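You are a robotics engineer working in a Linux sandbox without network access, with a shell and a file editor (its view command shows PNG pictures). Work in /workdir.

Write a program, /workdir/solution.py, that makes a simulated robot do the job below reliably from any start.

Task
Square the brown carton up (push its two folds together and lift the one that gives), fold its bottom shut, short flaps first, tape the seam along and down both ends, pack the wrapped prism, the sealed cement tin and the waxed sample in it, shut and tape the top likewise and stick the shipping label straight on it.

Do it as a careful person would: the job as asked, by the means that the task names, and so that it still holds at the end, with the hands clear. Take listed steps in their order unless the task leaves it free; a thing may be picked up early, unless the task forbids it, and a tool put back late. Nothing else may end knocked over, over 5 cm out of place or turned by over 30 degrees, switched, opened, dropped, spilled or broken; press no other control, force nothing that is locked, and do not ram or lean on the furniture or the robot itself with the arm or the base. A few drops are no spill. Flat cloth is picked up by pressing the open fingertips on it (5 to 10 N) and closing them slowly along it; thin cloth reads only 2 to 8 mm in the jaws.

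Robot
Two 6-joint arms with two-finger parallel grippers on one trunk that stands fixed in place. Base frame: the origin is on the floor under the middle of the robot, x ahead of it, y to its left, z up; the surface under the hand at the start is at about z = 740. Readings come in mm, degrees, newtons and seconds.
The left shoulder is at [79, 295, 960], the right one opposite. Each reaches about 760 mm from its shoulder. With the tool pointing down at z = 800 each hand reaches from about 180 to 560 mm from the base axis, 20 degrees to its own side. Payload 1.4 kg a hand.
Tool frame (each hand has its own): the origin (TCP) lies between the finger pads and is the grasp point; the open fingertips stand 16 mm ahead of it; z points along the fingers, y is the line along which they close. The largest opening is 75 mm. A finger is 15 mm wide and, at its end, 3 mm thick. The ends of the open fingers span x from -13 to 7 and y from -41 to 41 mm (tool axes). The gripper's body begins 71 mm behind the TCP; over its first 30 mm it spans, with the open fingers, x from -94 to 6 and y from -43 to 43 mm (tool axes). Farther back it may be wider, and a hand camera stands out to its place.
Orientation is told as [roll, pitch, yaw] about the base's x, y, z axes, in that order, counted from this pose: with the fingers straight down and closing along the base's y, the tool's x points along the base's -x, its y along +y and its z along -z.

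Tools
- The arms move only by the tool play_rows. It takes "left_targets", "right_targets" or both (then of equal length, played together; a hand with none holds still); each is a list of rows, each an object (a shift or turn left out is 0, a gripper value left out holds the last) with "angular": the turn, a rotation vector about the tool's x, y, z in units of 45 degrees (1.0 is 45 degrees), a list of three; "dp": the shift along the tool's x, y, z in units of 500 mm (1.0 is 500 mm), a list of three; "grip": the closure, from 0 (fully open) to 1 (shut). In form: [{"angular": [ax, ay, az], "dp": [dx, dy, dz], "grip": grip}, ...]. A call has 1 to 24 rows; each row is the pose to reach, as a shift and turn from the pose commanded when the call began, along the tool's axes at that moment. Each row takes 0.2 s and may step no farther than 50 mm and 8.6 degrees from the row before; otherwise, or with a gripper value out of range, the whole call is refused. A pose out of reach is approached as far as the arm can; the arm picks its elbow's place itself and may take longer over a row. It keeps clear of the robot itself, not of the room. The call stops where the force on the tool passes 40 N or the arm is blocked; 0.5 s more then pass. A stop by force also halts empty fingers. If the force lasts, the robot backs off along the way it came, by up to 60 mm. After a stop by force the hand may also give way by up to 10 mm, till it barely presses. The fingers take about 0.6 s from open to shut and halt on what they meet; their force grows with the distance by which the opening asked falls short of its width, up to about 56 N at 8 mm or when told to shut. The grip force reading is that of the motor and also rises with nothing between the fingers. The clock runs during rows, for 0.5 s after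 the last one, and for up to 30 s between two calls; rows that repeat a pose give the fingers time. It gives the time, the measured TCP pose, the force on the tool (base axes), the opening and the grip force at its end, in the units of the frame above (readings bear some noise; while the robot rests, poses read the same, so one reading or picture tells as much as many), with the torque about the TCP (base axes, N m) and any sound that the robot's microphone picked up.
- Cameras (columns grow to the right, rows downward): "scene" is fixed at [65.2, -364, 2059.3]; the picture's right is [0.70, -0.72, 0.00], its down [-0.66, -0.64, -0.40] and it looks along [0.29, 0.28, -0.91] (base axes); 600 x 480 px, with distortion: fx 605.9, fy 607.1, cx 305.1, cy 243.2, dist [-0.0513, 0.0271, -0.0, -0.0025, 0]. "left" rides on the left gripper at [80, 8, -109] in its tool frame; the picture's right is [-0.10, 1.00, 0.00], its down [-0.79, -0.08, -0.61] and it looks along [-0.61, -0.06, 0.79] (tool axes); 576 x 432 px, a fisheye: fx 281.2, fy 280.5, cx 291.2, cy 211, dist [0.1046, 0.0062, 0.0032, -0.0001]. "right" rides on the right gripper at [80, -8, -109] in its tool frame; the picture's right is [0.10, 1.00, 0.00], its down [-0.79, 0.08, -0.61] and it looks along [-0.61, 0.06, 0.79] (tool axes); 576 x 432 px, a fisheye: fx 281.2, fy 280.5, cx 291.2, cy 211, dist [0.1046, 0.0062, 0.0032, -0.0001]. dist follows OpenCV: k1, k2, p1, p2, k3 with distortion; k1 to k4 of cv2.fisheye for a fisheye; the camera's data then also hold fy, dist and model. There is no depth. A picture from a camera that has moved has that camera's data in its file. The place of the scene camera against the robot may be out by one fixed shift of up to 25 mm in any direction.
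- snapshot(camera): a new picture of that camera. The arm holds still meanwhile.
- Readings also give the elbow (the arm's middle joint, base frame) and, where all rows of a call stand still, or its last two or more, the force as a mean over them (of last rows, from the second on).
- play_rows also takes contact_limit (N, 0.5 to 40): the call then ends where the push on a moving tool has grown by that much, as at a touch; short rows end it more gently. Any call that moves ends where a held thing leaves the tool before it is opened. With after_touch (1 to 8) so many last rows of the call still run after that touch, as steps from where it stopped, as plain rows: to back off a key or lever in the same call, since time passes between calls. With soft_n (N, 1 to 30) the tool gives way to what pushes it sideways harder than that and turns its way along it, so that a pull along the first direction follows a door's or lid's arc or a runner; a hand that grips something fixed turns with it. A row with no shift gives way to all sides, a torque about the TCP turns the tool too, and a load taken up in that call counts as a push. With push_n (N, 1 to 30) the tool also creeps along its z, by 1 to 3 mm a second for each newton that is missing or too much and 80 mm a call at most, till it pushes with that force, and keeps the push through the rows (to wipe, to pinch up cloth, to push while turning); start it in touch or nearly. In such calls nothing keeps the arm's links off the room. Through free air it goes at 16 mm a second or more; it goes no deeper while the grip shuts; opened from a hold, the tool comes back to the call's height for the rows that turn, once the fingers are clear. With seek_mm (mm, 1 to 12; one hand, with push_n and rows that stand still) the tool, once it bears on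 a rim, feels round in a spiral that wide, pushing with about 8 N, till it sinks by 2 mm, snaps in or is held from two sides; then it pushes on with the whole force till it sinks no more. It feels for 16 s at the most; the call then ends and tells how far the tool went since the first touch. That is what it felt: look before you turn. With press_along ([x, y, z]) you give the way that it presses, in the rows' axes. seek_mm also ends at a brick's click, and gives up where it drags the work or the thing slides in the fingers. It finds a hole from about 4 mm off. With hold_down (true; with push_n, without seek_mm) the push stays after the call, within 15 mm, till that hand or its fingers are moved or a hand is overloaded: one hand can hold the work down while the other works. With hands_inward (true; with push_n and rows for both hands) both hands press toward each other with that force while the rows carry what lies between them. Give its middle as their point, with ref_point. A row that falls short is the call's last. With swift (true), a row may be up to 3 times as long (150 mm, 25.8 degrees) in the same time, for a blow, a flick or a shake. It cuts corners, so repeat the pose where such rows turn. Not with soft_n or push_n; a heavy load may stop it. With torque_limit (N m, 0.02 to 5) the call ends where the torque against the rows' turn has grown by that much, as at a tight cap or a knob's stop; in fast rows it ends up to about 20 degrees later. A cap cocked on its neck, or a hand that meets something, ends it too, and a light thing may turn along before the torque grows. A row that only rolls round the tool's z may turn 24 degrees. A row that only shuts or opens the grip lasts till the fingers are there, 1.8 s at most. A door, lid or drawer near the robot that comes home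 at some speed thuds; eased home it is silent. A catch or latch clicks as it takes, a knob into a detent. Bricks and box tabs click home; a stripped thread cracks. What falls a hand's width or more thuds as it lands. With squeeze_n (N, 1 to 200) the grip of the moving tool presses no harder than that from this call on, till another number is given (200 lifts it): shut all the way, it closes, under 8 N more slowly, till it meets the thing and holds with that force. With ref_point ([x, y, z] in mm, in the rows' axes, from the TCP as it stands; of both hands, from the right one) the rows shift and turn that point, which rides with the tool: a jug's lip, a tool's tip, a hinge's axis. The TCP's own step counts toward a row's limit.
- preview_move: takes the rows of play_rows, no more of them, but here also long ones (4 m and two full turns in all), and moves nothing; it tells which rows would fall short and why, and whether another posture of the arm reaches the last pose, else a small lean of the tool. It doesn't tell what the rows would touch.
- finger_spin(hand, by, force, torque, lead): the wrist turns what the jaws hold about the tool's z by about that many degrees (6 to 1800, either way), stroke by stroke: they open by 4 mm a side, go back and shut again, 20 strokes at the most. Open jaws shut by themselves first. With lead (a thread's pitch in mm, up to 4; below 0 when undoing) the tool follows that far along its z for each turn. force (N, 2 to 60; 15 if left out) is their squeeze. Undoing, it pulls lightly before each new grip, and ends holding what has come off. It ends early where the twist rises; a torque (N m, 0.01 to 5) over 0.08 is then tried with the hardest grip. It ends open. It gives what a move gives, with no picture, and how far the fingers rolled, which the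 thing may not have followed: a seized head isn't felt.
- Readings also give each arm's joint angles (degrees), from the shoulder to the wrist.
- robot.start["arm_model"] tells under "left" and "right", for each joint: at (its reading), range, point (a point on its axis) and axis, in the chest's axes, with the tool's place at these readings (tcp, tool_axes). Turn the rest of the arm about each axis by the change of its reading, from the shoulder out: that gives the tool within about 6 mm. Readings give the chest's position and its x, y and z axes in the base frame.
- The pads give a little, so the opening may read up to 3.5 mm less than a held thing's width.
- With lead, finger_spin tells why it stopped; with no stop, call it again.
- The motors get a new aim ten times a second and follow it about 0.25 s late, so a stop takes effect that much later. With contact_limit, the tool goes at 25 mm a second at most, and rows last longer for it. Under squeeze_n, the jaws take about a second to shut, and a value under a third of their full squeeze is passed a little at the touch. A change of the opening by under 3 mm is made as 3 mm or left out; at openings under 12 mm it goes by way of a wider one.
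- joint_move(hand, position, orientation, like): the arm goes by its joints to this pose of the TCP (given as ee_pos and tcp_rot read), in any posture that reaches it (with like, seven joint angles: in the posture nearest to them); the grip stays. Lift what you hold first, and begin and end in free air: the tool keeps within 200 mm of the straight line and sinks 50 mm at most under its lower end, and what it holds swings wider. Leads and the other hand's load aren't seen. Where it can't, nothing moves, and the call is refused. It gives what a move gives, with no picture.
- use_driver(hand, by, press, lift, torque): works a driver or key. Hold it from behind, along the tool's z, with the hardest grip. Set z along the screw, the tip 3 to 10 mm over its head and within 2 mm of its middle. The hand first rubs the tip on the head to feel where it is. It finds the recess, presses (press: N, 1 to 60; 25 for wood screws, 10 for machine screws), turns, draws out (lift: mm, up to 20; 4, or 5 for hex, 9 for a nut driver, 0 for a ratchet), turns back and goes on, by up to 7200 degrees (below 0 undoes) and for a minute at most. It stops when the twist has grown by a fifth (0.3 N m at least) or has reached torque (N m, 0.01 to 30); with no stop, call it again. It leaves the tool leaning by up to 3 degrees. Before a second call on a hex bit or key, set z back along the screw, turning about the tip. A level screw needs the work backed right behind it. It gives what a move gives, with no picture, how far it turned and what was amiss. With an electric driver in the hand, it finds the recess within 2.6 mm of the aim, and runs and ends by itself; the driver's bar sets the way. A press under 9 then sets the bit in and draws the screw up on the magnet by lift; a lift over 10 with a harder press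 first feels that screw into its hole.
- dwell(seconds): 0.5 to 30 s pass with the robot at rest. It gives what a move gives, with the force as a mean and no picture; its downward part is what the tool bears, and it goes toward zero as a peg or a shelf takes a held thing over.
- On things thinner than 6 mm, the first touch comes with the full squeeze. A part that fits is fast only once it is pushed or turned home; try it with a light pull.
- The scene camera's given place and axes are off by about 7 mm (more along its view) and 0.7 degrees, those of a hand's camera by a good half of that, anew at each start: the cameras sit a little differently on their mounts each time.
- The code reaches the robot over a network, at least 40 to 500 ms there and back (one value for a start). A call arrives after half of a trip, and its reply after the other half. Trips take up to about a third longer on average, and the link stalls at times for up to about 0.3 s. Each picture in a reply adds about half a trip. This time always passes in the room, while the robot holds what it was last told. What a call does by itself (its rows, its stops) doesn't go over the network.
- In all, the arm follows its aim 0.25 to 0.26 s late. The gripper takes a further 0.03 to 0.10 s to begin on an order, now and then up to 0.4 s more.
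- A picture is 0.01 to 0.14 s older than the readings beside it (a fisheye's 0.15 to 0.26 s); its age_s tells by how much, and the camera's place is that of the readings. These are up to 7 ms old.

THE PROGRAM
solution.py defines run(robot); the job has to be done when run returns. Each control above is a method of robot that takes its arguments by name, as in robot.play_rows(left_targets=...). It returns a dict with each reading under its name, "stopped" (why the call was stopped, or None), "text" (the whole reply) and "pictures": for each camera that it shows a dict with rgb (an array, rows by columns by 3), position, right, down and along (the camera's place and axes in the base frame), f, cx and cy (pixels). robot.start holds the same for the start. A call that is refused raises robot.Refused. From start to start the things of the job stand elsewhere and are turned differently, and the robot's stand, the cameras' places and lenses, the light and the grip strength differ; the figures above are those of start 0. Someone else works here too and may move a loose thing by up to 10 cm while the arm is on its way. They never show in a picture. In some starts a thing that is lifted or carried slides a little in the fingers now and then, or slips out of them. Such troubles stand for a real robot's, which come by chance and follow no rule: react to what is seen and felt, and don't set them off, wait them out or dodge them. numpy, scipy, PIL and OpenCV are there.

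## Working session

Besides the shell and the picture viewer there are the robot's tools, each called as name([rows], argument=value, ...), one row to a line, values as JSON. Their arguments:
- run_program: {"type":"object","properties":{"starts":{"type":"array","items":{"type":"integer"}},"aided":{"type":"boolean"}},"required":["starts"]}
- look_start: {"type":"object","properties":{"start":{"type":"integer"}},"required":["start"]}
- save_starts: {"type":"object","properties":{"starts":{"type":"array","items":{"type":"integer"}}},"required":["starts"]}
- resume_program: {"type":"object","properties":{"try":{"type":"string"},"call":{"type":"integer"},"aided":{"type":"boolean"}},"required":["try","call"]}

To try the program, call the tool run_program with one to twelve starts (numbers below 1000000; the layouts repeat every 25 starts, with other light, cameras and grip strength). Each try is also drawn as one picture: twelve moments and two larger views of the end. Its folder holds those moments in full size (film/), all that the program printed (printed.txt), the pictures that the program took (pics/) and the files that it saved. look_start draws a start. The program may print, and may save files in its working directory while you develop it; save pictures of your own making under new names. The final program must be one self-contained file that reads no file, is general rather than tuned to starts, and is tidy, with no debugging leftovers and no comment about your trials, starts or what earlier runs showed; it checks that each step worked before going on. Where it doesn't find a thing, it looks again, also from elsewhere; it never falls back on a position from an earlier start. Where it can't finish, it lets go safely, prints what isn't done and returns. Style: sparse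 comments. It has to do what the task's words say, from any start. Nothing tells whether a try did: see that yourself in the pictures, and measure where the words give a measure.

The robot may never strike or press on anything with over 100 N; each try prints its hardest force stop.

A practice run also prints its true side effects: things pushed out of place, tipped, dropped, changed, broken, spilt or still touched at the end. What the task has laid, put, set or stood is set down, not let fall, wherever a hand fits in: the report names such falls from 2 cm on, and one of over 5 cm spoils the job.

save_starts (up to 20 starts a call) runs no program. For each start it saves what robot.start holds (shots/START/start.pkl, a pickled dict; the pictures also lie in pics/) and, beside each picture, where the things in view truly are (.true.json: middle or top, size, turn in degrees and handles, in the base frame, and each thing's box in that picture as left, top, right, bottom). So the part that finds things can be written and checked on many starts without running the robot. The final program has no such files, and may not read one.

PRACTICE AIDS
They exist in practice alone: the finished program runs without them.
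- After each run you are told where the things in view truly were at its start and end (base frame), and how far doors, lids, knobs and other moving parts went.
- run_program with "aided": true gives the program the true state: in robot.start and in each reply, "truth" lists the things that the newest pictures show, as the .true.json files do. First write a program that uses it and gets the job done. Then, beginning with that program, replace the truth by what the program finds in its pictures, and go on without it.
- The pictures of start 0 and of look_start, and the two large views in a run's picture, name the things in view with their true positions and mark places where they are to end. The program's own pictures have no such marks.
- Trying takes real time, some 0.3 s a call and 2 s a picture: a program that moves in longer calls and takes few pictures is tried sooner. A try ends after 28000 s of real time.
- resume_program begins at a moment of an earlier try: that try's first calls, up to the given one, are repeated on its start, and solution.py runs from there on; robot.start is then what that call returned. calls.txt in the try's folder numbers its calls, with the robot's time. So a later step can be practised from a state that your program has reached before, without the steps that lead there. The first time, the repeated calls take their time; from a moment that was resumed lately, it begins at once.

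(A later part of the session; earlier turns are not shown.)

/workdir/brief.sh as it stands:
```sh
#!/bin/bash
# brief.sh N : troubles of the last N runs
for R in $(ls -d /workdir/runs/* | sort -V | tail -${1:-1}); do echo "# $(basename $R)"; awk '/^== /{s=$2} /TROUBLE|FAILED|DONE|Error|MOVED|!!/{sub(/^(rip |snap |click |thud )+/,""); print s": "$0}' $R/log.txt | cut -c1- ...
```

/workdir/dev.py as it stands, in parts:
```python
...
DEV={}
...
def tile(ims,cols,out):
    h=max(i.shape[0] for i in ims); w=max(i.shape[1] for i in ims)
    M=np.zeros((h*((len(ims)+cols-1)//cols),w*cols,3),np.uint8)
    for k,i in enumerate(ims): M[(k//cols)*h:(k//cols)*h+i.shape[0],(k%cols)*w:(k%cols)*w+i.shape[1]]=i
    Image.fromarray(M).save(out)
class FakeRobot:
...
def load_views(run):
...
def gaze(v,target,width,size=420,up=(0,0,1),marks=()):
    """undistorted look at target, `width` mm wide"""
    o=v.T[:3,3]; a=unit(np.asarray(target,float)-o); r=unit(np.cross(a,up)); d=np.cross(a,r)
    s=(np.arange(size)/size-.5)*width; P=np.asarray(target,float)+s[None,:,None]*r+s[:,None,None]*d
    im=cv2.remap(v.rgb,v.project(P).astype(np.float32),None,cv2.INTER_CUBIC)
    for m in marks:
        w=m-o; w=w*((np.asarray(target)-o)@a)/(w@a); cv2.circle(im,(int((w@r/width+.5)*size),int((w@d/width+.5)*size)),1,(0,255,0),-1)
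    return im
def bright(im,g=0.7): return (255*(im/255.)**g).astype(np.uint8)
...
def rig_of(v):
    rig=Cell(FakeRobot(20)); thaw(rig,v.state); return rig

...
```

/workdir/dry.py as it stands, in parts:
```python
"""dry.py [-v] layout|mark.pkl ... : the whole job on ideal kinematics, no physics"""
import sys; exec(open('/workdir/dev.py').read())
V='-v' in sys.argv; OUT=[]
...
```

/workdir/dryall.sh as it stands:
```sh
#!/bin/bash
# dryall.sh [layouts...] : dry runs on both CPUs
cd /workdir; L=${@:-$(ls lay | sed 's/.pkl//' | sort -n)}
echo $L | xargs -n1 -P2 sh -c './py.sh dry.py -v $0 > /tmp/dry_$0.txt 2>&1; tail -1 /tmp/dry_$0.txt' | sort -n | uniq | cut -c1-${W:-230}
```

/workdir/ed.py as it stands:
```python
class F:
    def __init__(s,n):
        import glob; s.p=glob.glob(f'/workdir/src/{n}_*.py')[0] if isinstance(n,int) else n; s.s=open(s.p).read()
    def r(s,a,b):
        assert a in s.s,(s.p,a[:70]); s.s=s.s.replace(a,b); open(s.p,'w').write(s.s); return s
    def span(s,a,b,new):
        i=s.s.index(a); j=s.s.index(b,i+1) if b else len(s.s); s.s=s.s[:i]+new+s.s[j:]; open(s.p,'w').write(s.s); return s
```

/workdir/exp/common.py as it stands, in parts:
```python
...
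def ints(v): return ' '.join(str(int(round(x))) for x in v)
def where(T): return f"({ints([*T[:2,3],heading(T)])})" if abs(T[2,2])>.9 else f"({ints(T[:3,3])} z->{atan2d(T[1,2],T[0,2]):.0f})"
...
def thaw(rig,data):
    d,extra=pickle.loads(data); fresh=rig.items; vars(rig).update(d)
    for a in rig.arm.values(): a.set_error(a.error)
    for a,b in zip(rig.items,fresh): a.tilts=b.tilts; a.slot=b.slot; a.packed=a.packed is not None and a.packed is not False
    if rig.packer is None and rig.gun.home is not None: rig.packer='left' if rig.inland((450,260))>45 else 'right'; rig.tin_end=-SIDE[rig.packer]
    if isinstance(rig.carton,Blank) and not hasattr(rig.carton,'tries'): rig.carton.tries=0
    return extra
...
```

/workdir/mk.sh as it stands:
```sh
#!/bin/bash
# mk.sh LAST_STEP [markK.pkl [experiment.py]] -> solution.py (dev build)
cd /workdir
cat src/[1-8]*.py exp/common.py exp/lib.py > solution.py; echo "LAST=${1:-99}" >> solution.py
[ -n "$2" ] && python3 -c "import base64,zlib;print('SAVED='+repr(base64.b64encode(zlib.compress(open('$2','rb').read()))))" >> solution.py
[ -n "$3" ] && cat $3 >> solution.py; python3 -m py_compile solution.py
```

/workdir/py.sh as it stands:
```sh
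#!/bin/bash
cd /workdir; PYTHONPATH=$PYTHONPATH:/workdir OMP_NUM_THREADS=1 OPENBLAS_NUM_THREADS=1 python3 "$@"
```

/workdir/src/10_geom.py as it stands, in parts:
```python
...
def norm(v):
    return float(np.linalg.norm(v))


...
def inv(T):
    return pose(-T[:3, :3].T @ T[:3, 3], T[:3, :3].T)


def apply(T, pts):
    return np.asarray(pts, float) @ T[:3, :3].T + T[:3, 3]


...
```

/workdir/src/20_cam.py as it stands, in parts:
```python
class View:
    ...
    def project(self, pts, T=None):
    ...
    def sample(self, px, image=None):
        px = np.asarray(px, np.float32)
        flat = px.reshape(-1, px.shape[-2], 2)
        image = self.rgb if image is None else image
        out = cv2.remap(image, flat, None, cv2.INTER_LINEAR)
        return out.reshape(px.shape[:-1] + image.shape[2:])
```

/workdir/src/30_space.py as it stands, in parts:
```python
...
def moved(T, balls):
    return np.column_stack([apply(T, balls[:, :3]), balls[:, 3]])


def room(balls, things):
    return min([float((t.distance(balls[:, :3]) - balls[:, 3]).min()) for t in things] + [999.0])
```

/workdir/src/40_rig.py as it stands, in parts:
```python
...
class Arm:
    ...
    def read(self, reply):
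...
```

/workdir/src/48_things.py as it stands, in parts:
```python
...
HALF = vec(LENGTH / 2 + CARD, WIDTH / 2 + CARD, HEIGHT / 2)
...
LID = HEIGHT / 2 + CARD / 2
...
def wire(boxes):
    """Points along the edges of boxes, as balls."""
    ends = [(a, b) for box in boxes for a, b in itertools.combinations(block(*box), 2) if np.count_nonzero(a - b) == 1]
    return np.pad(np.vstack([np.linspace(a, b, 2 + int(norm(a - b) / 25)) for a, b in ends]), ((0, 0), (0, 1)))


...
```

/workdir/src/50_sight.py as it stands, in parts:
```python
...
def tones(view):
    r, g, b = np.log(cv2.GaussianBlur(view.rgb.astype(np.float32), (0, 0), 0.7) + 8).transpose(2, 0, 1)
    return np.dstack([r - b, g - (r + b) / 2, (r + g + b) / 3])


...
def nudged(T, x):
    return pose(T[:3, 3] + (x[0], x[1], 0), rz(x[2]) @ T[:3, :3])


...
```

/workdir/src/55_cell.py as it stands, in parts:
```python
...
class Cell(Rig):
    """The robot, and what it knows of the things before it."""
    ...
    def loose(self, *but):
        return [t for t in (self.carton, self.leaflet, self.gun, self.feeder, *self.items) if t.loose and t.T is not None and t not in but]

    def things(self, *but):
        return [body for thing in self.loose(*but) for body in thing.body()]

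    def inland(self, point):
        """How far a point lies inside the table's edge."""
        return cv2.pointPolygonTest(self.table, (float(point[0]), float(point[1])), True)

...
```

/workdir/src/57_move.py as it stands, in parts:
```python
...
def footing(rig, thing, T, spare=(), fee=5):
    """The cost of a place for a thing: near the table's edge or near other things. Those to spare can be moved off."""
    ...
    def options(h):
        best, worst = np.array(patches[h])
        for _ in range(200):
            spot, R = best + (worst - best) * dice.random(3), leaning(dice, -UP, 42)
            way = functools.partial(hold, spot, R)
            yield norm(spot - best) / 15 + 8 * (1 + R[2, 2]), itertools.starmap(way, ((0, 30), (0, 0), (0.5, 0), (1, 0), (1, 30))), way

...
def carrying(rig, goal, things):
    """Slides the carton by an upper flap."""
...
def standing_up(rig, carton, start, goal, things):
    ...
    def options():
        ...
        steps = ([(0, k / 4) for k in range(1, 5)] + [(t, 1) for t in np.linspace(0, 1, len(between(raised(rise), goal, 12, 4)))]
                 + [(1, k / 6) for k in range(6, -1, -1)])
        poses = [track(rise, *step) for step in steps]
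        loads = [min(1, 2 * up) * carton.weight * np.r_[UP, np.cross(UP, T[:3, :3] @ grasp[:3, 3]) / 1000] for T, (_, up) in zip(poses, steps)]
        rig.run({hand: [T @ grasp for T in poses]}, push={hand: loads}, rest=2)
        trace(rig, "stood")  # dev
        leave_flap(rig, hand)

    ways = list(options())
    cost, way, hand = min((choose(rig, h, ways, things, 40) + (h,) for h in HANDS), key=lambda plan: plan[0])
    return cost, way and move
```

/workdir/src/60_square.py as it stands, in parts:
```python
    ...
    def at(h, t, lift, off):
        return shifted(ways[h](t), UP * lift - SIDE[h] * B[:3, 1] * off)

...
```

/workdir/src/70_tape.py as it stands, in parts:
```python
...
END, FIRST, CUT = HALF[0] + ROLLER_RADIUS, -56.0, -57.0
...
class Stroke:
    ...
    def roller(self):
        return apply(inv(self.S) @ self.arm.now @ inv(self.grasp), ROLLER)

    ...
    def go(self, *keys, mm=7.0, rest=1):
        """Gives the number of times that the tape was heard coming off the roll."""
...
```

```bash
cd /workdir; head -8 /tmp/dry_21.txt | cut -c1-100; grep -m6 "position\|goal\|stand" runs/120_start21/log.txt | cut -c1-100; cat > /tmp/t.py <<'E'
exec(open('/workdir/dev.py').read())
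rig=Cell(FakeRobot(20)); thaw(rig,open('/tmp/st_21_3.pkl','rb').read())
c=rig.carton; fixed=rig.things(c,*rig.items); T0=c.T
print([ (t.name,where(t.T)) for t in rig.loose()], rig.inland(c.T[:3,3]))
src=open('/workdir/src/57_move.py').read()
exec(src.replace("    ways = list(options())\n","    ways = list(options()); DEV['w']=ways; DEV['tr']=track\n"))
for d in [(0,0,0),(10,0,0),(0,-20,0),(0,20,0)]:
  c.T=nudged(T0,d)
  for g in [(387,-110,-99),(370,-125,-85)]:
    print(d,g,ints(np.minimum(999,[footing(rig,c,c.at(*g),rig.items),carrying(rig,c.at(*g),[])[0],carrying(rig,c.at(*g),fixed)[0]])),[(r,[round(room(moved(DEV['tr'](r,t,0<t<1),wire(c.boxes)),fixed)) for t in (0,.25,.5,.75,1)]) for r in (20,35)])
E
./py.sh /tmp/t.py
```

```text
position squaring_cost (467 -143 -103) here 999
   goal (358 -118 -84) 51
shift sealed cement tin left (401 39 -90) to (430 280 -84) 1
   dragged -4 1 0 [-4.1  0.7  2. ] -2 1 0 [-1.4  0.5 -0.3]
position squaring_cost (360 -122 -83) here 38
shift wrapped prism left (321 112 -95) to (344 323 -105) 1
   clamp -1 1 0 F 1 0 -1 | 1 -1 0 F -1 -1 -2 |
   clamp -1 1 0 F 1 0 -1 | 1 -1 -1 F -1 -1 -2 |
position squaring_cost (467 -143 -103) here 999
   goal (370 -184 -108) 34
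position squaring_cost (376 -183 -108) here 18
position short_cost (385 -177 818 z->161) here 999
   goal (410 -142 -90) 25
   stand left 20 -52 77 110 [ 0.9  0.  -0.5] 10
[('carton', '(360 -123 818 z->-171)'), ('leaflet', '(793 -236 -87)'), ('tape gun', '(394 -574 14)'), ('label feeder', '(539 81 -88)'), ('wrapped prism', '(344 323 -105)'), ('sealed cement tin', '(430 280 -84)'), ('waxed sample', '(514 202 -90)')] 112.113502348956
(0, 0, 0) (387, -110, -99) 0 35 999 [(20, [16, 38, 43, 28, 40]), (35, [3, 26, 28, 23, 40])]
(0, 0, 0) (370, -125, -85) 0 47 999 [(20, [16, 41, 48, 37, 65]), (35, [3, 29, 32, 35, 65])]
(10, 0, 0) (387, -110, -99) 0 21 999 [(20, [11, 34, 41, 28, 40]), (35, [3, 23, 26, 23, 40])]
(10, 0, 0) (370, -125, -85) 0 17 999 [(20, [11, 38, 46, 35, 65]), (35, [3, 24, 29, 33, 65])]
(0, -20, 0) (387, -110, -99) 0 53 58 [(20, [30, 46, 48, 32, 40]), (35, [23, 34, 34, 28, 40])]
(0, -20, 0) (370, -125, -85) 0 47 53 [(20, [30, 50, 52, 40, 65]), (35, [23, 37, 37, 37, 65])]
(0, 20, 0) (387, -110, -99) 999 28 999 [(20, [11, 26, 36, 23, 40]), (35, [-2, 17, 25, 18, 40])]
(0, 20, 0) (370, -125, -85) 999 47 999 [(20, [11, 29, 40, 35, 65]), (35, [-2, 22, 29, 33, 65])]
```

```bash
cd /workdir && cat > /tmp/e.py <<'E'
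from ed import F
F(57).r("if tight > min(5, room(moved(start, wire(carton.boxes)), things) - 2):","if tight > -8:").r("+ max(0, 28 - tight), [first","+ max(0, 28 - tight, 43 - 4 * tight), [first")
E
PYTHONPATH=. python3 /tmp/e.py; ./mk.sh 99; (SEED=4 ./dryall.sh 21 12 > /tmp/dryall.txt 2>&1; BOX=1 SEED=5 ./dryall.sh >> /tmp/dryall.txt 2>&1 ) > /dev/null 2>&1 & sleep 1
```

```text
(no output)
```

run_program(starts=[45,46,37,34,39], aided=true)

```text
start 45: the program ran to its end; ended at 1086 s after 583 calls; force stops 0; side effects: none; picture: runs/128_start45/film.png
truly, at the start (base frame, mm): brown carton middle [463.0, -23.0, 742.0], turned -74.0 degrees; wrapped prism middle [385.0, 274.0, 760.0], turned -79.0 degrees; brown carton inside top [420.0, -35.0, 818.0], turned -74.0 degrees; sealed cement tin middle [476.0, 202.0, 760.0], turned -155.0 degrees; waxed sample middle [526.0, 292.0, 760.0], turned -165.0 degrees; shipping label middle [624.0, 200.0, 815.0], turned -95.0 degrees; brown carton left bottom flap middle [371.0, -13.0, 748.0], turned to 0.0 degrees (shut 90.0, open 0.0); brown carton front bottom flap middle [377.0, -48.0, 742.0], turned to 0.0 degrees (shut 90.0, open 0.0); brown carton left wall middle [453.0, 11.0, 748.0], turned to 2.0 degrees (shut 90.0, open 0.0); brown carton back bottom flap middle [419.0, -191.0, 751.0], turned to 0.0 degrees (shut 90.0, open 0.0); brown carton back wall middle [505.0, -167.0, 751.0], turned to 178.0 degrees (shut 90.0, open 0.0); brown carton left top flap middle [534.0, 35.0, 748.0], turned to 0.0 degrees (shut 90.0, open 0.0); brown carton front top flap middle [548.0, 2.0, 742.0], turned to 0.0 degrees (shut 90.0, open 0.0); label feeder middle [650.0, 198.0, 777.0],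 turned -95.0 degrees; brown carton back top flap middle [590.0, -142.0, 751.0], turned to 0.0 degrees (shut 90.0, open 0.0)
truly, at the end (base frame, mm): brown carton middle [425.0, -166.0, 792.0], turned 93.0 degrees; shipping label middle [522.0, -158.0, 845.0], turned -176.0 degrees; red tape gun middle [706.0, -432.0, 769.0], turned 5.0 degrees; brown carton left wall middle [508.0, -273.0, 792.0], turned to 89.1 degrees (shut 90.0, open 0.0); brown carton left top flap middle [505.0, -235.0, 839.0], turned to 90.0 degrees (shut 90.0, open 0.0); brown carton left bottom flap middle [505.0, -235.0, 745.0], turned to 89.7 degrees (shut 90.0, open 0.0); brown carton back wall middle [578.0, -156.0, 792.0], turned to 90.9 degrees (shut 90.0, open 0.0); brown carton back top flap middle [540.0, -158.0, 843.0], turned to 90.3 degrees (shut 90.0, open 0.0); brown carton back bottom flap middle [540.0, -158.0, 742.0], turned to 90.0 degrees (shut 90.0, open 0.0); brown carton front top flap middle [463.0, -164.0, 843.0], turned to 90.2 degrees (shut 90.0, open 0.0); brown carton right top flap middle [498.0, -87.0, 839.0], turned to 90.0 degrees (shut 90.0, open 0.0); brown carton right wall middle [495.0, -49.0, 792.0], turned to 89.1 degrees (shut 90.0, open 0.0)
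truly, parts that move: brown carton left bottom flap turns from 90 (shut) to 0 (open) degrees: 0 at the start, 0 to 139.7 on the way, 89.7 at the end; brown carton front bottom flap turns from 90 (shut) to 0 (open) degrees: 0 at the start, -0.2 to 90.3 on the way, 90 at the end; brown carton left wall turns from 90 (shut) to 0 (open) degrees: 2 at the start, 2 to 135 on the way, 89.1 at the end; brown carton back bottom flap turns from 90 (shut) to 0 (open) degrees: 0 at the start, -1.7 to 90.3 on the way, 90 at the end; brown carton back wall turns from 90 (shut) to 0 (open) degrees: 178 at the start, 45 to 178 on the way, 90.9 at the end; brown carton left top flap turns from 90 (shut) to 0 (open) degrees: 0 at the start, 0 to 123 on the way, 90 at the end; brown carton front top flap turns from 90 (shut) to 0 (open) degrees: 0 at the start, -1.4 to 90.3 on the way, 90.2 at the end; brown carton back top flap turns from 90 (shut) to 0 (open) degrees: 0 at the start, 0 to 90.3 on the way, 90.3 at the end

start 46: the program ran to its end; ended at 1473 s after 608 calls; force stops 0; side effects: none; picture: runs/128_start46/film.png
truly, at the start (base frame, mm): wrapped prism middle [320.0, 113.0, 760.0], turned 85.0 degrees; brown carton inside top [424.0, -132.0, 818.0], turned -103.0 degrees; sealed cement tin middle [401.0, 42.0, 760.0], turned -87.0 degrees; waxed sample middle [513.0, 201.0, 760.0], turned 108.0 degrees; shipping label middle [539.0, 83.0, 815.0], turned -87.0 degrees; brown carton left bottom flap middle [392.0, -88.0, 748.0], turned to 0.0 degrees (shut 90.0, open 0.0); brown carton front bottom flap middle [380.0, -122.0, 742.0], turned to 0.0 degrees (shut 90.0, open 0.0); brown carton back bottom flap middle [347.0, -268.0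, 751.0], turned to 0.0 degrees (shut 90.0, open 0.0); brown carton left wall middle [475.0, -107.0, 748.0], turned to 2.0 degrees (shut 90.0, open 0.0); brown carton back wall middle [434.0, -288.0, 751.0], turned to 178.0 degrees (shut 90.0, open 0.0); brown carton left top flap middle [558.0, -126.0, 748.0], turned to 0.0 degrees (shut 90.0, open 0.0); label feeder middle [565.0, 84.0, 777.0], turned -87.0 degrees; brown carton front top flap middle [554.0, -161.0, 742.0], turned to 0.0 degrees (shut 90.0, open 0.0); brown carton back top flap middle [521.0, -307.0, 751.0], turned to 0.0 degrees (shut 90.0, open 0.0)
truly, at the end (base frame, mm): brown carton middle [445.0, -271.0, 792.0], turned 121.0 degrees; shipping label middle [496.0, -238.0, 845.0], turned -148.0 degrees; red tape gun middle [480.0, -533.0, 769.0], turned 14.0 degrees; brown carton left wall middle [568.0, -327.0, 792.0], turned to 89.5 degrees (shut 90.0, open 0.0); brown carton left top flap middle [549.0, -295.0, 839.0], turned to 89.9 degrees (shut 90.0, open 0.0); brown carton front top flap middle [478.0, -251.0, 843.0], turned to 90.2 degrees (shut 90.0, open 0.0); brown carton back top flap middle [544.0, -211.0, 843.0], turned to 90.2 degrees (shut 90.0, open 0.0); brown carton right top flap middle [473.0, -168.0, 839.0], turned to 89.9 degrees (shut 90.0, open 0.0); brown carton back wall middle [577.0, -191.0, 792.0], turned to 90.5 degrees (shut 90.0, open 0.0); brown carton right wall middle [454.0, -135.0, 792.0], turned to 89.5 degrees (shut 90.0, open 0.0)
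truly, parts that move: brown carton left bottom flap turns from 90 (shut) to 0 (open) degrees: 0 at the start, 0 to 134.8 on the way, 89.7 at the end; brown carton front bottom flap turns from 90 (shut) to 0 (open) degrees: 0 at the start, -0.4 to 90.3 on the way, 90 at the end; brown carton back bottom flap turns from 90 (shut) to 0 (open) degrees: 0 at the start, -1.3 to 90.3 on the way, 90 at the end; brown carton left wall turns from 90 (shut) to 0 (open) degrees: 2 at the start, 2 to 135 on the way, 89.5 at the end; brown carton back wall turns from 90 (shut) to 0 (open) degrees: 178 at the start, 45 to 178 on the way, 90.5 at the end; brown carton left top flap turns from 90 (shut) to 0 (open) degrees: 0 at the start, 0 to 120.7 on the way, 89.9 at the end; brown carton front top flap turns from 90 (shut) to 0 (open) degrees: 0 at the start, -1.5 to 90.3 on the way, 90.2 at the end; brown carton back top flap turns from 90 (shut) to 0 (open) degrees: 0 at the start, -0.6 to 90.3 on the way, 90.2 at the end

start 37: the program ran to its end; ended at 1184 s after 616 calls; force stops 0; side effects: none; picture: runs/128_start37/film.png
truly, at the start (base frame, mm): brown carton middle [339.0, -275.0, 742.0], turned -90.0 degrees; wrapped prism middle [409.0, 55.0, 760.0], turned 79.0 degrees; brown carton inside top [295.0, -274.0, 818.0], turned -90.0 degrees; sealed cement tin middle [355.0, -84.0, 760.0], turned 81.0 degrees; waxed sample middle [539.0, 126.0, 760.0], turned -88.0 degrees; shipping label middle [555.0, -56.0, 815.0], turned -93.0 degrees; brown carton left wall middle [339.0, -240.0, 748.0], turned to 2.0 degrees (shut 90.0, open 0.0); brown carton left bottom flap middle [254.0, -239.0, 748.0], turned to 0.0 degrees (shut 90.0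, open 0.0); brown carton front bottom flap middle [250.0, -274.0, 742.0], turned to 0.0 degrees (shut 90.0, open 0.0); brown carton left top flap middle [424.0, -240.0, 748.0], turned to 0.0 degrees (shut 90.0, open 0.0); brown carton front top flap middle [428.0, -275.0, 742.0], turned to 0.0 degrees (shut 90.0, open 0.0); brown carton back wall middle [339.0, -425.0, 751.0], turned to 178.0 degrees (shut 90.0, open 0.0); brown carton back bottom flap middle [250.0, -424.0, 751.0], turned to 0.0 degrees (shut 90.0, open 0.0); brown carton back top flap middle [427.0, -425.0, 751.0], turned to 0.0 degrees (shut 90.0, open 0.0); label feeder middle [581.0, -57.0, 777.0], turned -93.0 degrees
truly, at the end (base frame, mm): brown carton middle [374.0, -304.0, 792.0], turned 114.0 degrees; shipping label middle [467.0, -260.0, 845.0], turned -156.0 degrees; red tape gun middle [413.0, -653.0, 769.0], turned -5.0 degrees; brown carton left wall middle [489.0, -374.0, 792.0], turned to 89.4 degrees (shut 90.0, open 0.0); brown carton left top flap middle [473.0, -339.0, 839.0], turned to 90.0 degrees (shut 90.0, open 0.0); brown carton front top flap middle [409.0, -288.0, 843.0], turned to 90.1 degrees (shut 90.0, open 0.0); brown carton back top flap middle [479.0, -256.0, 843.0], turned to 90.3 degrees (shut 90.0, open 0.0)
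truly, parts that move: brown carton left wall turns from 90 (shut) to 0 (open) degrees: 2 at the start, 2 to 135 on the way, 89.4 at the end; brown carton left bottom flap turns from 90 (shut) to 0 (open) degrees: 0 at the start, 0 to 136.3 on the way, 89.7 at the end; brown carton front bottom flap turns from 90 (shut) to 0 (open) degrees: 0 at the start, 0 to 90.3 on the way, 90 at the end; brown carton left top flap turns from 90 (shut) to 0 (open) degrees: 0 at the start, -3.5 to 120.9 on the way, 90 at the end; brown carton front top flap turns from 90 (shut) to 0 (open) degrees: 0 at the start, -1.5 to 90.2 on the way, 90.1 at the end; brown carton back wall turns from 90 (shut) to 0 (open) degrees: 178 at the start, 45 to 178 on the way, 90.6 at the end; brown carton back bottom flap turns from 90 (shut) to 0 (open) degrees: 0 at the start, -1.6 to 90.3 on the way, 90 at the end; brown carton back top flap turns from 90 (shut) to 0 (open) degrees: 0 at the start, -0.5 to 90.3 on the way, 90.3 at the end

start 34: the program ran to its end; ended at 1470 s after 690 calls; force stops 0; side effects: none; picture: runs/128_start34/film.png
truly, at the start (base frame, mm): brown carton middle [468.0, -155.0, 742.0], turned -92.0 degrees; wrapped prism middle [342.0, 135.0, 760.0], turned 89.0 degrees; brown carton inside top [423.0, -154.0, 818.0], turned -92.0 degrees; sealed cement tin middle [474.0, 86.0, 760.0], turned 41.0 degrees; waxed sample middle [475.0, 201.0, 760.0], turned -66.0 degrees; shipping label middle [575.0, 67.0, 815.0], turned -92.0 degrees; brown carton left bottom flap middle [384.0, -118.0, 748.0], turned to 0.0 degrees (shut 90.0, open 0.0); brown carton front bottom flap middle [379.0, -153.0, 742.0], turned to 0.0 degrees (shut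 90.0, open 0.0); brown carton left wall middle [469.0, -120.0, 748.0], turned to 2.0 degrees (shut 90.0, open 0.0); brown carton back bottom flap middle [375.0, -302.0, 751.0], turned to 0.0 degrees (shut 90.0, open 0.0); brown carton back wall middle [464.0, -305.0, 751.0], turned to 178.0 degrees (shut 90.0, open 0.0); brown carton left top flap middle [554.0, -123.0, 748.0], turned to 0.0 degrees (shut 90.0, open 0.0); brown carton front top flap middle [557.0, -158.0, 742.0], turned to 0.0 degrees (shut 90.0, open 0.0); label feeder middle [601.0, 66.0, 777.0], turned -92.0 degrees; brown carton back top flap middle [552.0, -308.0, 751.0], turned to 0.0 degrees (shut 90.0, open 0.0)
truly, at the end (base frame, mm): brown carton middle [443.0, -265.0, 792.0], turned 121.0 degrees; shipping label middle [495.0, -231.0, 845.0], turned -150.0 degrees; red tape gun middle [467.0, -546.0, 769.0], turned 10.0 degrees; brown carton left wall middle [566.0, -322.0, 792.0], turned to 89.6 degrees (shut 90.0, open 0.0); brown carton left top flap middle [547.0, -289.0, 839.0], turned to 89.9 degrees (shut 90.0, open 0.0); brown carton front top flap middle [476.0, -246.0, 843.0], turned to 90.2 degrees (shut 90.0, open 0.0); brown carton back top flap middle [542.0, -206.0, 843.0], turned to 90.2 degrees (shut 90.0, open 0.0); brown carton right top flap middle [472.0, -162.0, 839.0], turned to 89.9 degrees (shut 90.0, open 0.0); brown carton back wall middle [575.0, -186.0, 792.0], turned to 90.4 degrees (shut 90.0, open 0.0); brown carton right wall middle [452.0, -129.0, 792.0], turned to 89.6 degrees (shut 90.0, open 0.0)
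truly, parts that move: brown carton left bottom flap turns from 90 (shut) to 0 (open) degrees: 0 at the start, -0.1 to 141.9 on the way, 89.7 at the end; brown carton front bottom flap turns from 90 (shut) to 0 (open) degrees: 0 at the start, -0.5 to 90.3 on the way, 90 at the end; brown carton left wall turns from 90 (shut) to 0 (open) degrees: 2 at the start, 2 to 135 on the way, 89.6 at the end; brown carton back bottom flap turns from 90 (shut) to 0 (open) degrees: 0 at the start, -1.7 to 90.3 on the way, 90 at the end; brown carton back wall turns from 90 (shut) to 0 (open) degrees: 178 at the start, 45 to 178 on the way, 90.4 at the end; brown carton left top flap turns from 90 (shut) to 0 (open) degrees: 0 at the start, 0 to 122.4 on the way, 89.9 at the end; brown carton front top flap turns from 90 (shut) to 0 (open) degrees: 0 at the start, -1.6 to 90.3 on the way, 90.2 at the end; brown carton back top flap turns from 90 (shut) to 0 (open) degrees: 0 at the start, -1.5 to 90.3 on the way, 90.2 at the end
setback: the tape does not reach down the second end

start 39: the program ran to its end; ended at 1240 s after 660 calls; force stops 0; side effects: none; picture: runs/128_start39/film.png
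truly, at the start (base frame, mm): brown carton middle [511.0, -195.0, 742.0], turned -129.0 degrees; wrapped prism middle [375.0, 96.0, 760.0], turned -91.0 degrees; brown carton inside top [477.0, -168.0, 818.0], turned -129.0 degrees; sealed cement tin middle [493.0, 70.0, 760.0], turned -174.0 degrees; waxed sample middle [643.0, 181.0, 760.0], turned -56.0 degrees; shipping label middle [659.0, 38.0, 815.0], turned -115.0 degrees; brown carton back bottom flap middle [349.0, -257.0, 751.0], turned to 0.0 degrees (shut 90.0, open 0.0); brown carton front bottom flap middle [442.0, -140.0, 742.0], turned to 0.0 degrees (shut 90.0, open 0.0); brown carton right bottom flap middle [330.0, -287.0, 744.0], turned to -0.0 degrees (shut 90.0, open 0.0); brown carton left bottom flap middle [467.0, -115.0, 748.0], turned to 0.0 degrees (shut 90.0, open 0.0); brown carton back wall middle [418.0, -313.0, 751.0], turned to 178.0 degrees (shut 90.0, open 0.0); brown carton left wall middle [533.0, -168.0, 748.0], turned to 2.0 degrees (shut 90.0, open 0.0); brown carton back top flap middle [487.0, -368.0, 751.0], turned to 0.0 degrees (shut 90.0, open 0.0); brown carton front top flap middle [581.0, -251.0, 742.0], turned to 0.0 degrees (shut 90.0, open 0.0); brown carton left top flap middle [600.0, -221.0, 748.0], turned to 0.0 degrees (shut 90.0, open 0.0)
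truly, at the end (base frame, mm): brown carton middle [440.0, -250.0, 792.0], turned 119.0 degrees; shipping label middle [480.0, -225.0, 845.0], turned -152.0 degrees; red tape gun middle [481.0, -554.0, 769.0], turned 11.0 degrees; brown carton left wall middle [561.0, -311.0, 792.0], turned to 89.8 degrees (shut 90.0, open 0.0); brown carton left top flap middle [543.0, -277.0, 839.0], turned to 89.9 degrees (shut 90.0, open 0.0); brown carton front top flap middle [473.0, -232.0, 843.0], turned to 90.1 degrees (shut 90.0, open 0.0); brown carton back top flap middle [541.0, -194.0, 843.0], turned to 90.2 degrees (shut 90.0, open 0.0); brown carton right top flap middle [471.0, -148.0, 839.0], turned to 89.9 degrees (shut 90.0, open 0.0); brown carton back wall middle [574.0, -176.0, 792.0], turned to 90.2 degrees (shut 90.0, open 0.0)
truly, parts that move: brown carton back bottom flap turns from 90 (shut) to 0 (open) degrees: 0 at the start, -2.7 to 90.3 on the way, 90 at the end; brown carton front bottom flap turns from 90 (shut) to 0 (open) degrees: 0 at the start, -0.1 to 90.3 on the way, 90 at the end; brown carton right bottom flap turns from 90 (shut) to 0 (open) degrees: -0 at the start, -0 to 134.9 on the way, 89.7 at the end; brown carton left bottom flap turns from 90 (shut) to 0 (open) degrees: 0 at the start, -0.3 to 135.5 on the way, 89.7 at the end; brown carton back wall turns from 90 (shut) to 0 (open) degrees: 178 at the start, 45 to 178 on the way, 90.2 at the end; brown carton left wall turns from 90 (shut) to 0 (open) degrees: 2 at the start, 2 to 135 on the way, 89.8 at the end; brown carton back top flap turns from 90 (shut) to 0 (open) degrees: 0 at the start, -1.2 to 90.3 on the way, 90.2 at the end; brown carton front top flap turns from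 90 (shut) to 0 (open) degrees: 0 at the start, -1.5 to 90.1 on the way, 90.1 at the end
setback: stopped in row 5 (left hand): the held thing left the tool; the commanded pose is now the measured one
```

```bash
cd /workdir; head -2 /tmp/dryall.txt | cut -c1-120; for f in $(grep -l FAIL /tmp/dry_*.txt); do echo $f; tail -1 $f | tail -c 200; done; ./brief.sh 5
```

```text
12 S S (354 -51 -90)25 (335 -32 -96)4 (392 -166 -33)41 G [moved prism(406 199 -149)] S (359 30 -97)44 (364 43 -99)1 (428
21 S S (378 -122 -75)36 (406 -116 -104)8 (447 -128 -28)28 G [moved prism(336 369 -105)] (341 2 -102)44 (341 -6 -102)2 (4
# 128_start34
5: TROUBLE 291 the tape does not reach down the second end ['tape']
14: DONE #690 t1469
# 128_start37
4: !! 222 ["left hand out of reach, approached as far as the arm can: row 5 (row 5: the arm would meet the robot's body; short by 3.0 mm and 3"]
4: !! 224 ["left hand out of reach, approached as far as the arm can: row 2 (row 2: the arm would meet the robot's body; short by 6.0 mm and 6"]
4: !! 231 ['left hand out of reach, approached as far as the arm can: row 11 (row 11: joint 4 at its end (1 is at the shoulder); short by 12.0']
14: DONE #616 t1183
# 128_start39
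9: !! 415 ['stopped in row 5 (left hand): the held thing left the tool; the commanded pose is now the measured one']
9: TROUBLE 415 stopped in row 5 (left hand): the held thing left the tool; the commanded pose is now the measured one ['<lambda>', 'pack', 'lay_ready', 'shift_item', 'bri
14: DONE #660 t1239
# 128_start45
14: DONE #583 t1086
# 128_start46
14: DONE #608 t1471
```

```bash
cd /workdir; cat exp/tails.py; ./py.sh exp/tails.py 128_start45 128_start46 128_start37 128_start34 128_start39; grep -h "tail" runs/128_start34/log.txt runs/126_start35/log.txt
```

```text
exec(open('/workdir/dev.py').read())
ims=[]
for run in sys.argv[1:]:
    V=load_views(os.path.basename(run))
    for st in (5,12):
        L=[v for v in V if v.step==st and v.camera=='left']
        if not L: continue
        v=L[-1]; B=rig_of(v).carton.T
        ims.append(bright(gaze(v,apply(B,(-HALF[0],0,0)),170,200,marks=[apply(B,(-HALF[0],40,LID-d)) for d in range(0,101,10)])))
tile(ims,min(8,len(ims)),'/workdir/v/a.png')
   tail 0 0 0 0 0 0 0 0 0
   tail 6
   tail 5 5 5 5 5 6 5 5 5
   tail 0 0 0 0 0 0 0 0
   tail 0 3
   tail 5 5 5 5 5 5 5 5 5
```

View /workdir/v/a.png

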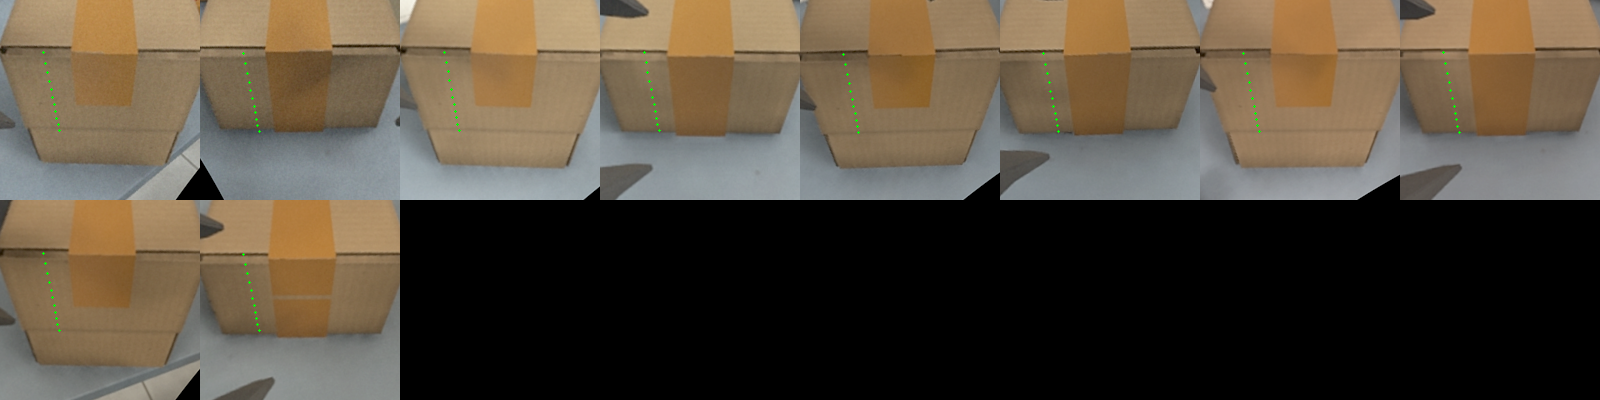

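```bash
cd /workdir && cat > exp/tails2.py <<'E'
exec(open('/workdir/dev.py').read())
ims=[]
for run in sys.argv[1:]:
    V=load_views(os.path.basename(run))
    L=[v for v in V if v.step==12 and v.camera=='left']
    if not L: continue
    v=L[-1]; B=rig_of(v).carton.T
    line=np.array([(-HALF[0],0,LID-d) for d in np.arange(30,60,1.5)])
    px=v.project(apply(B,line[:,None]+np.outer((0,-8,8,-52,-44,44,52),(0,1,0))))
    w=v.sample(px,tones(v)[...,0]); print(os.path.basename(run), ''.join(str(int(np.clip(10*x,0,9))) for x in w[:,:3].mean(1)-np.median(w[:,3:],1)))
    def q(v):
        e=apply(inv(B),v.T[:3,3])-(HALF[0],0,0); p=v.project(apply(B,[(HALF[0],y,z) for y in(-30,30) for z in (-20,40)]))
        return e[0]/norm(e)**2*v.sample(p,v.clear).min()
    R=[v for v in V if v.step in(12,13) and v.camera=='right'][1:]
    v=max(R,key=q); ims.append(bright(gaze(v,apply(B,(HALF[0],0,0)),150,150)))
tile(ims,8,'/workdir/v/a.png')
E
./py.sh exp/tails2.py runs/12[678]*
```

```text
126_start26 44444444444444444444
126_start29 44444444210124455444
126_start30 44444444444321012344
126_start31 55555554555444444444
126_start35 44444444444444444444
127_start33 55555555555555555555
127_start36 44444443210023444444
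127_start41 44444444444444444444
127_start55 55555543200134555555
127_start56 55555555554445555445
128_start34 55555555555555555555
128_start37 44444444444444444444
128_start39 65555555542101245555
128_start45 44444444444444444444
128_start46 44444444444444444444
```

View /workdir/v/a.png

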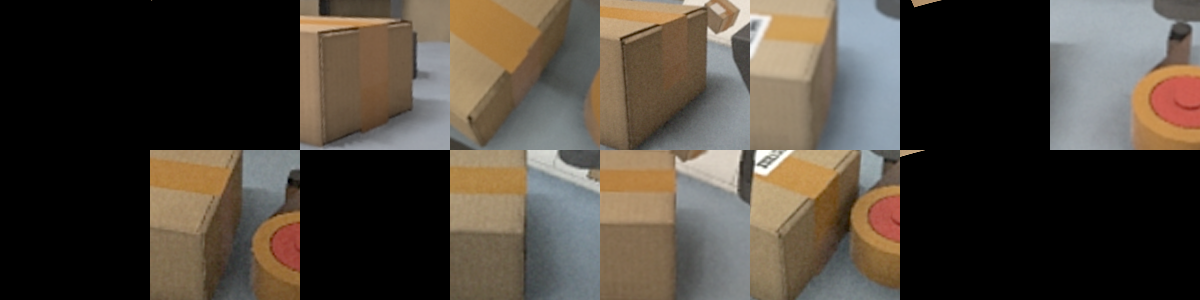

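```bash
cd /workdir && for r in 126_start29 126_start30 127_start36 127_start55 128_start39 - 126_start26 126_start31 126_start35 127_start33 127_start41 127_start56 128_start34 128_start37 128_start45 128_start46; do [ $r = - ] && echo && continue; awk '/^== 12/{p=1} /^== 13/{p=0} p&&/gun 1[12]/&&/ -[456] -1 at/{s=$0; snd=s; sub(/ *gun.*/,"",snd); gsub(/rip/,"r",snd); gsub(/snap/,"S",snd); gsub(/, /,"",snd); sub(/.* at /,"",s); split(s,a," "); printf "%-2s %3d %3d %3d F%2d|", snd,a[1],a[2],a[3],a[5]} END{print ""}' runs/$r/log.txt; done; sed -n 14,72p src/70_tape.py
```

```text
   118   6 -23 F 4|r   95  10 -36 F 2|    95   7 -43 F 2|    95   1 -48 F 3|    95  -1 -53 F 3|SrS  85  -3 -56 F 4|
   117   5 -22 F 4|r   95   9 -35 F 3|    96   6 -41 F 4|    95   2 -49 F 4|Sr  92   0 -54 F 4|S   95  -5 -57 F 4|
   115   9 -24 F 4|r  101   7 -37 F 3|   101   5 -44 F 4|Sr 101   1 -50 F 4|    92   3 -56 F 3|S   96  -8 -55 F 4|
   118   9 -22 F 4|r  100  15 -35 F 3|   100   9 -41 F 3|    98   6 -48 F 5|Sr  97   1 -56 F 5|S   93  -7 -55 F 3|
   118   6 -22 F 3|r  102   9 -36 F 4|   101   6 -42 F 5|    94   6 -50 F 4|    94   2 -57 F 5|S   88  -4 -57 F 3|

r  120   4 -22 F 5|    97  11 -34 F 3|    96   9 -39 F 4|r   89   7 -45 F 4|    89   2 -53 F 4|SrS  84  -4 -57 F 4|
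   117   5 -20 F 3|r   99   6 -34 F 4|    98   4 -41 F 3|r   98   1 -49 F 4|    86   1 -53 F 3|S   89  -1 -57 F 6|
   118   8 -23 F 3|r  100  10 -36 F 3|   100   5 -42 F 4|   100   2 -49 F 4|r   93   2 -55 F 4|SrS  96  -6 -55 F 4|
   119   5 -22 F 4|r   99   7 -33 F 3|    99   4 -39 F 4|r   99   1 -48 F 4|    90   0 -53 F 4|S   93  -1 -57 F 4|
r  118   5 -20 F 4|    97   7 -31 F 3|r   96   6 -40 F 4|r   95   3 -46 F 5|Sr  95  -1 -52 F 5|S   79   1 -59 F 4|
   118   5 -19 F 4|r   97   6 -33 F 4|    97   4 -39 F 4|    97   1 -45 F 4|r   89   0 -52 F 2|SrS  78   5 -59 F 5|
   116  10 -24 F 3|r  102  10 -38 F 3|   102   7 -45 F 4|rSr 101   2 -52 F 5|    95   1 -55 F 4|S   97  -8 -56 F 4|
r  121   4 -22 F 4|    95  14 -37 F 2|    95  11 -42 F 5|r   93   6 -50 F 4|    86   5 -55 F 4|S   91  -4 -57 F 5|
r  116   2 -18 F 6|   100   5 -33 F 3|r  100   4 -37 F 5|r   99   1 -44 F 3|    91   0 -51 F 4|SrS  83   2 -59 F 6|
r  119   9 -24 F 4|   103  11 -37 F 4|   103   7 -44 F 4|r  100   3 -52 F 4|Sr  93   2 -57 F 3|S   95  -6 -56 F 3|
class Stroke:
    """The gun's way over the seam. A step is the roller's x and z, the gun's slope, and its push along x and z."""

    def __init__(self, rig, B, grasp):
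        self.rig, self.arm, self.grasp = rig, rig.arm["right"], grasp
        self.S = B @ pose((0, 0, LID), rz(180))
        self.step, self.aside = vec(-END - 30, FIRST, 92, 0, 0), 0.0
        self.brink = next((x for x in range(40, 90, 5) if rig.inland(apply(self.S, (x, 0, 0))) < 20), 90)

    def gun(self, x, z, slope):
        R = np.column_stack([(-cosd(slope), 0, -sind(slope)), (-sind(slope), 0, cosd(slope)), (0, 1, 0)])
        return self.S @ place((x, self.aside, z), R, ROLLER)

    def hand(self, x, z, slope):
        return self.gun(x, z, slope) @ self.grasp

    def wrench(self, step):
        force = self.S[:3, 0] * step[3] + UP * step[4]
        return np.r_[force, np.cross(apply(self.gun(*step[:3]), ROLLER) - self.hand(*step[:3])[:3, 3], force) / 1000]

    def roller(self):
        return apply(inv(self.S) @ self.arm.now @ inv(self.grasp), ROLLER)

    def learn(self, off):
        """Takes note that the roller truly lies so far from where it is reckoned."""
        self.grasp = pose(-(self.grasp @ inv(self.arm.now) @ self.S)[:3, :3] @ off) @ self.grasp

    def check_hold(self):
        """Sees by the hub of the roll how the gun has slid or sagged in the fingers, and allows for that."""
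        def slid(x):
            return turned(pose(x[:3]), ry(x[3]), arm.grasp[:3, 3])

        arm, view = self.arm, self.rig.look("right")
        view.hide(NOTHING)
        x, _, agreed = fit_outline(lambda x: placed({"red": Gun.looks["red"][1:]}, arm.now @ inv(arm.grasp) @ slid(x)),
                                   vec(5, 3, 2, 5), [view], (18, 10, 6, 3, 2))
        log("   hold", x, round(agreed, 2))  # dev
        require(agreed > 0.4 and abs(x[3]) < 20, "the tape gun has slipped in the fingers")
        upright, self.grasp = pose(ROLLER - apply(slid(x), ROLLER)) @ self.grasp, inv(slid(x)) @ self.grasp
        if min(arm.solve(self.hand(*key))[1] for key in STATIONS) < 2:
            self.grasp = upright
        arm.hold(arm.held, inv(slid(x)) @ arm.grasp)

    def go(self, *keys, mm=7.0, rest=1):
        """Gives the number of times that the tape was heard coming off the roll."""
        steps, rips = [], self.rig.heard.count("rip")
        for key in map(np.array, keys):
            d = key - self.step
            steps += list(np.linspace(self.step, key, 1 + max(1, math.ceil(max(norm(d[:2]) / mm, abs(d[2]) / 3, norm(d[3:]) / 2))))[1:])
            self.step = key
        self.rig.run({"right": [self.hand(*s[:3]) for s in steps]}, push={"right": [self.wrench(s) for s in steps]}, rest=rest)
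        log("   gun", ints(self.step), "at", ints(self.roller()), "F", ints(self.arm.force @ self.S[:3, :3]))  # dev
        behind, above = self.roller()[::2] - self.step[:2]
        require(abs(above) < 25 and abs(behind) < (80 if self.step[0] > 110 else 30), "the tape gun has been held up")
        return self.rig.heard.count("rip") - rips

    def bulk(self, *keys):
        return [Balls(np.vstack([self.arm.bulk(self.arm.solve(self.hand(*key))[0], Gun.width).balls, moved(self.gun(*key), Gun.balls)]))
                for key in keys]
```

```bash
cd /workdir && grep -n "heard" src/*.py | head; cat > /tmp/e.py <<'E'
from ed import F
F(70).r('''    for k, z in enumerate((-36, -44, -51, CUT), 1):
        stroke.aside -= np.clip(0.6 * stroke.roller()[1], -4, 4)
        stroke.go((END - give * k / 4, z, 36, -6, -1), mm=1 if k > 1 else 3)
''','''    stroke.roll(END - give / 4, -37, 3)
    before = len(rig.heard)
    for k, z in enumerate((-44, -51, CUT), 2):
        stroke.roll(END - give * k / 4, z)
    if "rip" not in rig.heard[before:].split("snap")[0]:
        for z in (-49, -39, -49, CUT - 3):
            stroke.roll(END - give, z)
''').r('''    def bulk(self, *keys):''','''    def roll(self, x, z, mm=1):
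        """Rolls over the second end, keeping to its middle."""
        self.aside -= np.clip(0.6 * self.roller()[1], -4, 4)
        self.go((x, z, 36, -6, -1), mm=mm)

    def bulk(self, *keys):''')
E
PYTHONPATH=. python3 /tmp/e.py; grep -H "^== 12" runs/128_start39/log.txt runs/127_start36/log.txt runs/127_start55/log.txt runs/126_start29/log.txt | cut -c1-70; ./mk.sh 12 runs/128_start39/mark12.pkl
```

```text
src/40_rig.py:137:        self.heard = []
src/40_rig.py:143:        for line in re.findall(r"heard: (.*)", reply["text"]):
src/40_rig.py:144:            self.heard += line.split(", ")
src/70_tape.py:58:        """Gives the number of times that the tape was heard coming off the roll."""
src/70_tape.py:59:        steps, rips = [], self.rig.heard.count("rip")
src/70_tape.py:68:        return self.rig.heard.count("rip") - rips
runs/128_start39/log.txt:== 12 taping the top #544 t1033 cpu118 th 90 
runs/127_start36/log.txt:== 12 taping the top #601 t1153 cpu121 th 89 
runs/127_start55/log.txt:== 12 taping the top #572 t1073 cpu112 th 90 
runs/126_start29/log.txt:== 12 taping the top #546 t1111 cpu94 th 90 9
```

```bash
cd /workdir && cat > /tmp/e.py <<'E'
from ed import F
F(70).r('''if "rip" not in rig.heard[before:].split("snap")[0]:''','''if rig.heard[before:before + 1] != ["rip"]:''')
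E
PYTHONPATH=. python3 /tmp/e.py; ./mk.sh 12 runs/128_start39/mark12.pkl
```

```text
(no output)
```

resume_program(try="128_start39", call=544, aided=true)

```text
start 39: the program ran to its end; ended at 1165 s after 65 calls; force stops 0; side effects: none; picture: runs/129_start39/film.png
truly, at the start (base frame, mm): brown carton middle [511.0, -195.0, 742.0], turned -129.0 degrees; wrapped prism middle [375.0, 96.0, 760.0], turned -91.0 degrees; brown carton inside top [477.0, -168.0, 818.0], turned -129.0 degrees; sealed cement tin middle [493.0, 70.0, 760.0], turned -174.0 degrees; waxed sample middle [643.0, 181.0, 760.0], turned -56.0 degrees; shipping label middle [659.0, 38.0, 815.0], turned -115.0 degrees; brown carton back bottom flap middle [349.0, -257.0, 751.0], turned to 0.0 degrees (shut 90.0, open 0.0); brown carton front bottom flap middle [442.0, -140.0, 742.0], turned to 0.0 degrees (shut 90.0, open 0.0); brown carton right bottom flap middle [330.0, -287.0, 744.0], turned to -0.0 degrees (shut 90.0, open 0.0); brown carton left bottom flap middle [467.0, -115.0, 748.0], turned to 0.0 degrees (shut 90.0, open 0.0); brown carton back wall middle [418.0, -313.0, 751.0], turned to 178.0 degrees (shut 90.0, open 0.0); brown carton left wall middle [533.0, -168.0, 748.0], turned to 2.0 degrees (shut 90.0, open 0.0); brown carton back top flap middle [487.0, -368.0, 751.0], turned to 0.0 degrees (shut 90.0, open 0.0); brown carton front top flap middle [581.0, -251.0, 742.0], turned to 0.0 degrees (shut 90.0, open 0.0); brown carton left top flap middle [600.0, -221.0, 748.0], turned to 0.0 degrees (shut 90.0, open 0.0)
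truly, at the end (base frame, mm): brown carton middle [439.0, -248.0, 792.0], turned 118.0 degrees; shipping label middle [659.0, 38.0, 815.0], turned -115.0 degrees; red tape gun middle [447.0, -530.0, 769.0], turned 41.0 degrees; brown carton front top flap middle [473.0, -230.0, 843.0], turned to 90.2 degrees (shut 90.0, open 0.0)
truly, parts that move: brown carton back bottom flap turns from 90 (shut) to 0 (open) degrees: 0 at the start, -2.7 to 90.3 on the way, 90 at the end; brown carton front bottom flap turns from 90 (shut) to 0 (open) degrees: 0 at the start, -0.1 to 90.3 on the way, 90 at the end; brown carton right bottom flap turns from 90 (shut) to 0 (open) degrees: -0 at the start, -0 to 134.9 on the way, 89.7 at the end; brown carton left bottom flap turns from 90 (shut) to 0 (open) degrees: 0 at the start, -0.3 to 135.5 on the way, 89.7 at the end; brown carton back wall turns from 90 (shut) to 0 (open) degrees: 178 at the start, 45 to 178 on the way, 90.2 at the end; brown carton left wall turns from 90 (shut) to 0 (open) degrees: 2 at the start, 2 to 135 on the way, 89.8 at the end; brown carton back top flap turns from 90 (shut) to 0 (open) degrees: 0 at the start, -1.2 to 90.3 on the way, 90.2 at the end; brown carton front top flap turns from 90 (shut) to 0 (open) degrees: 0 at the start, -1.5 to 90.3 on the way, 90.2 at the end
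```

```bash
cd /workdir && ./mk.sh 12 runs/127_start36/mark12.pkl
```

```text
(no output)
```

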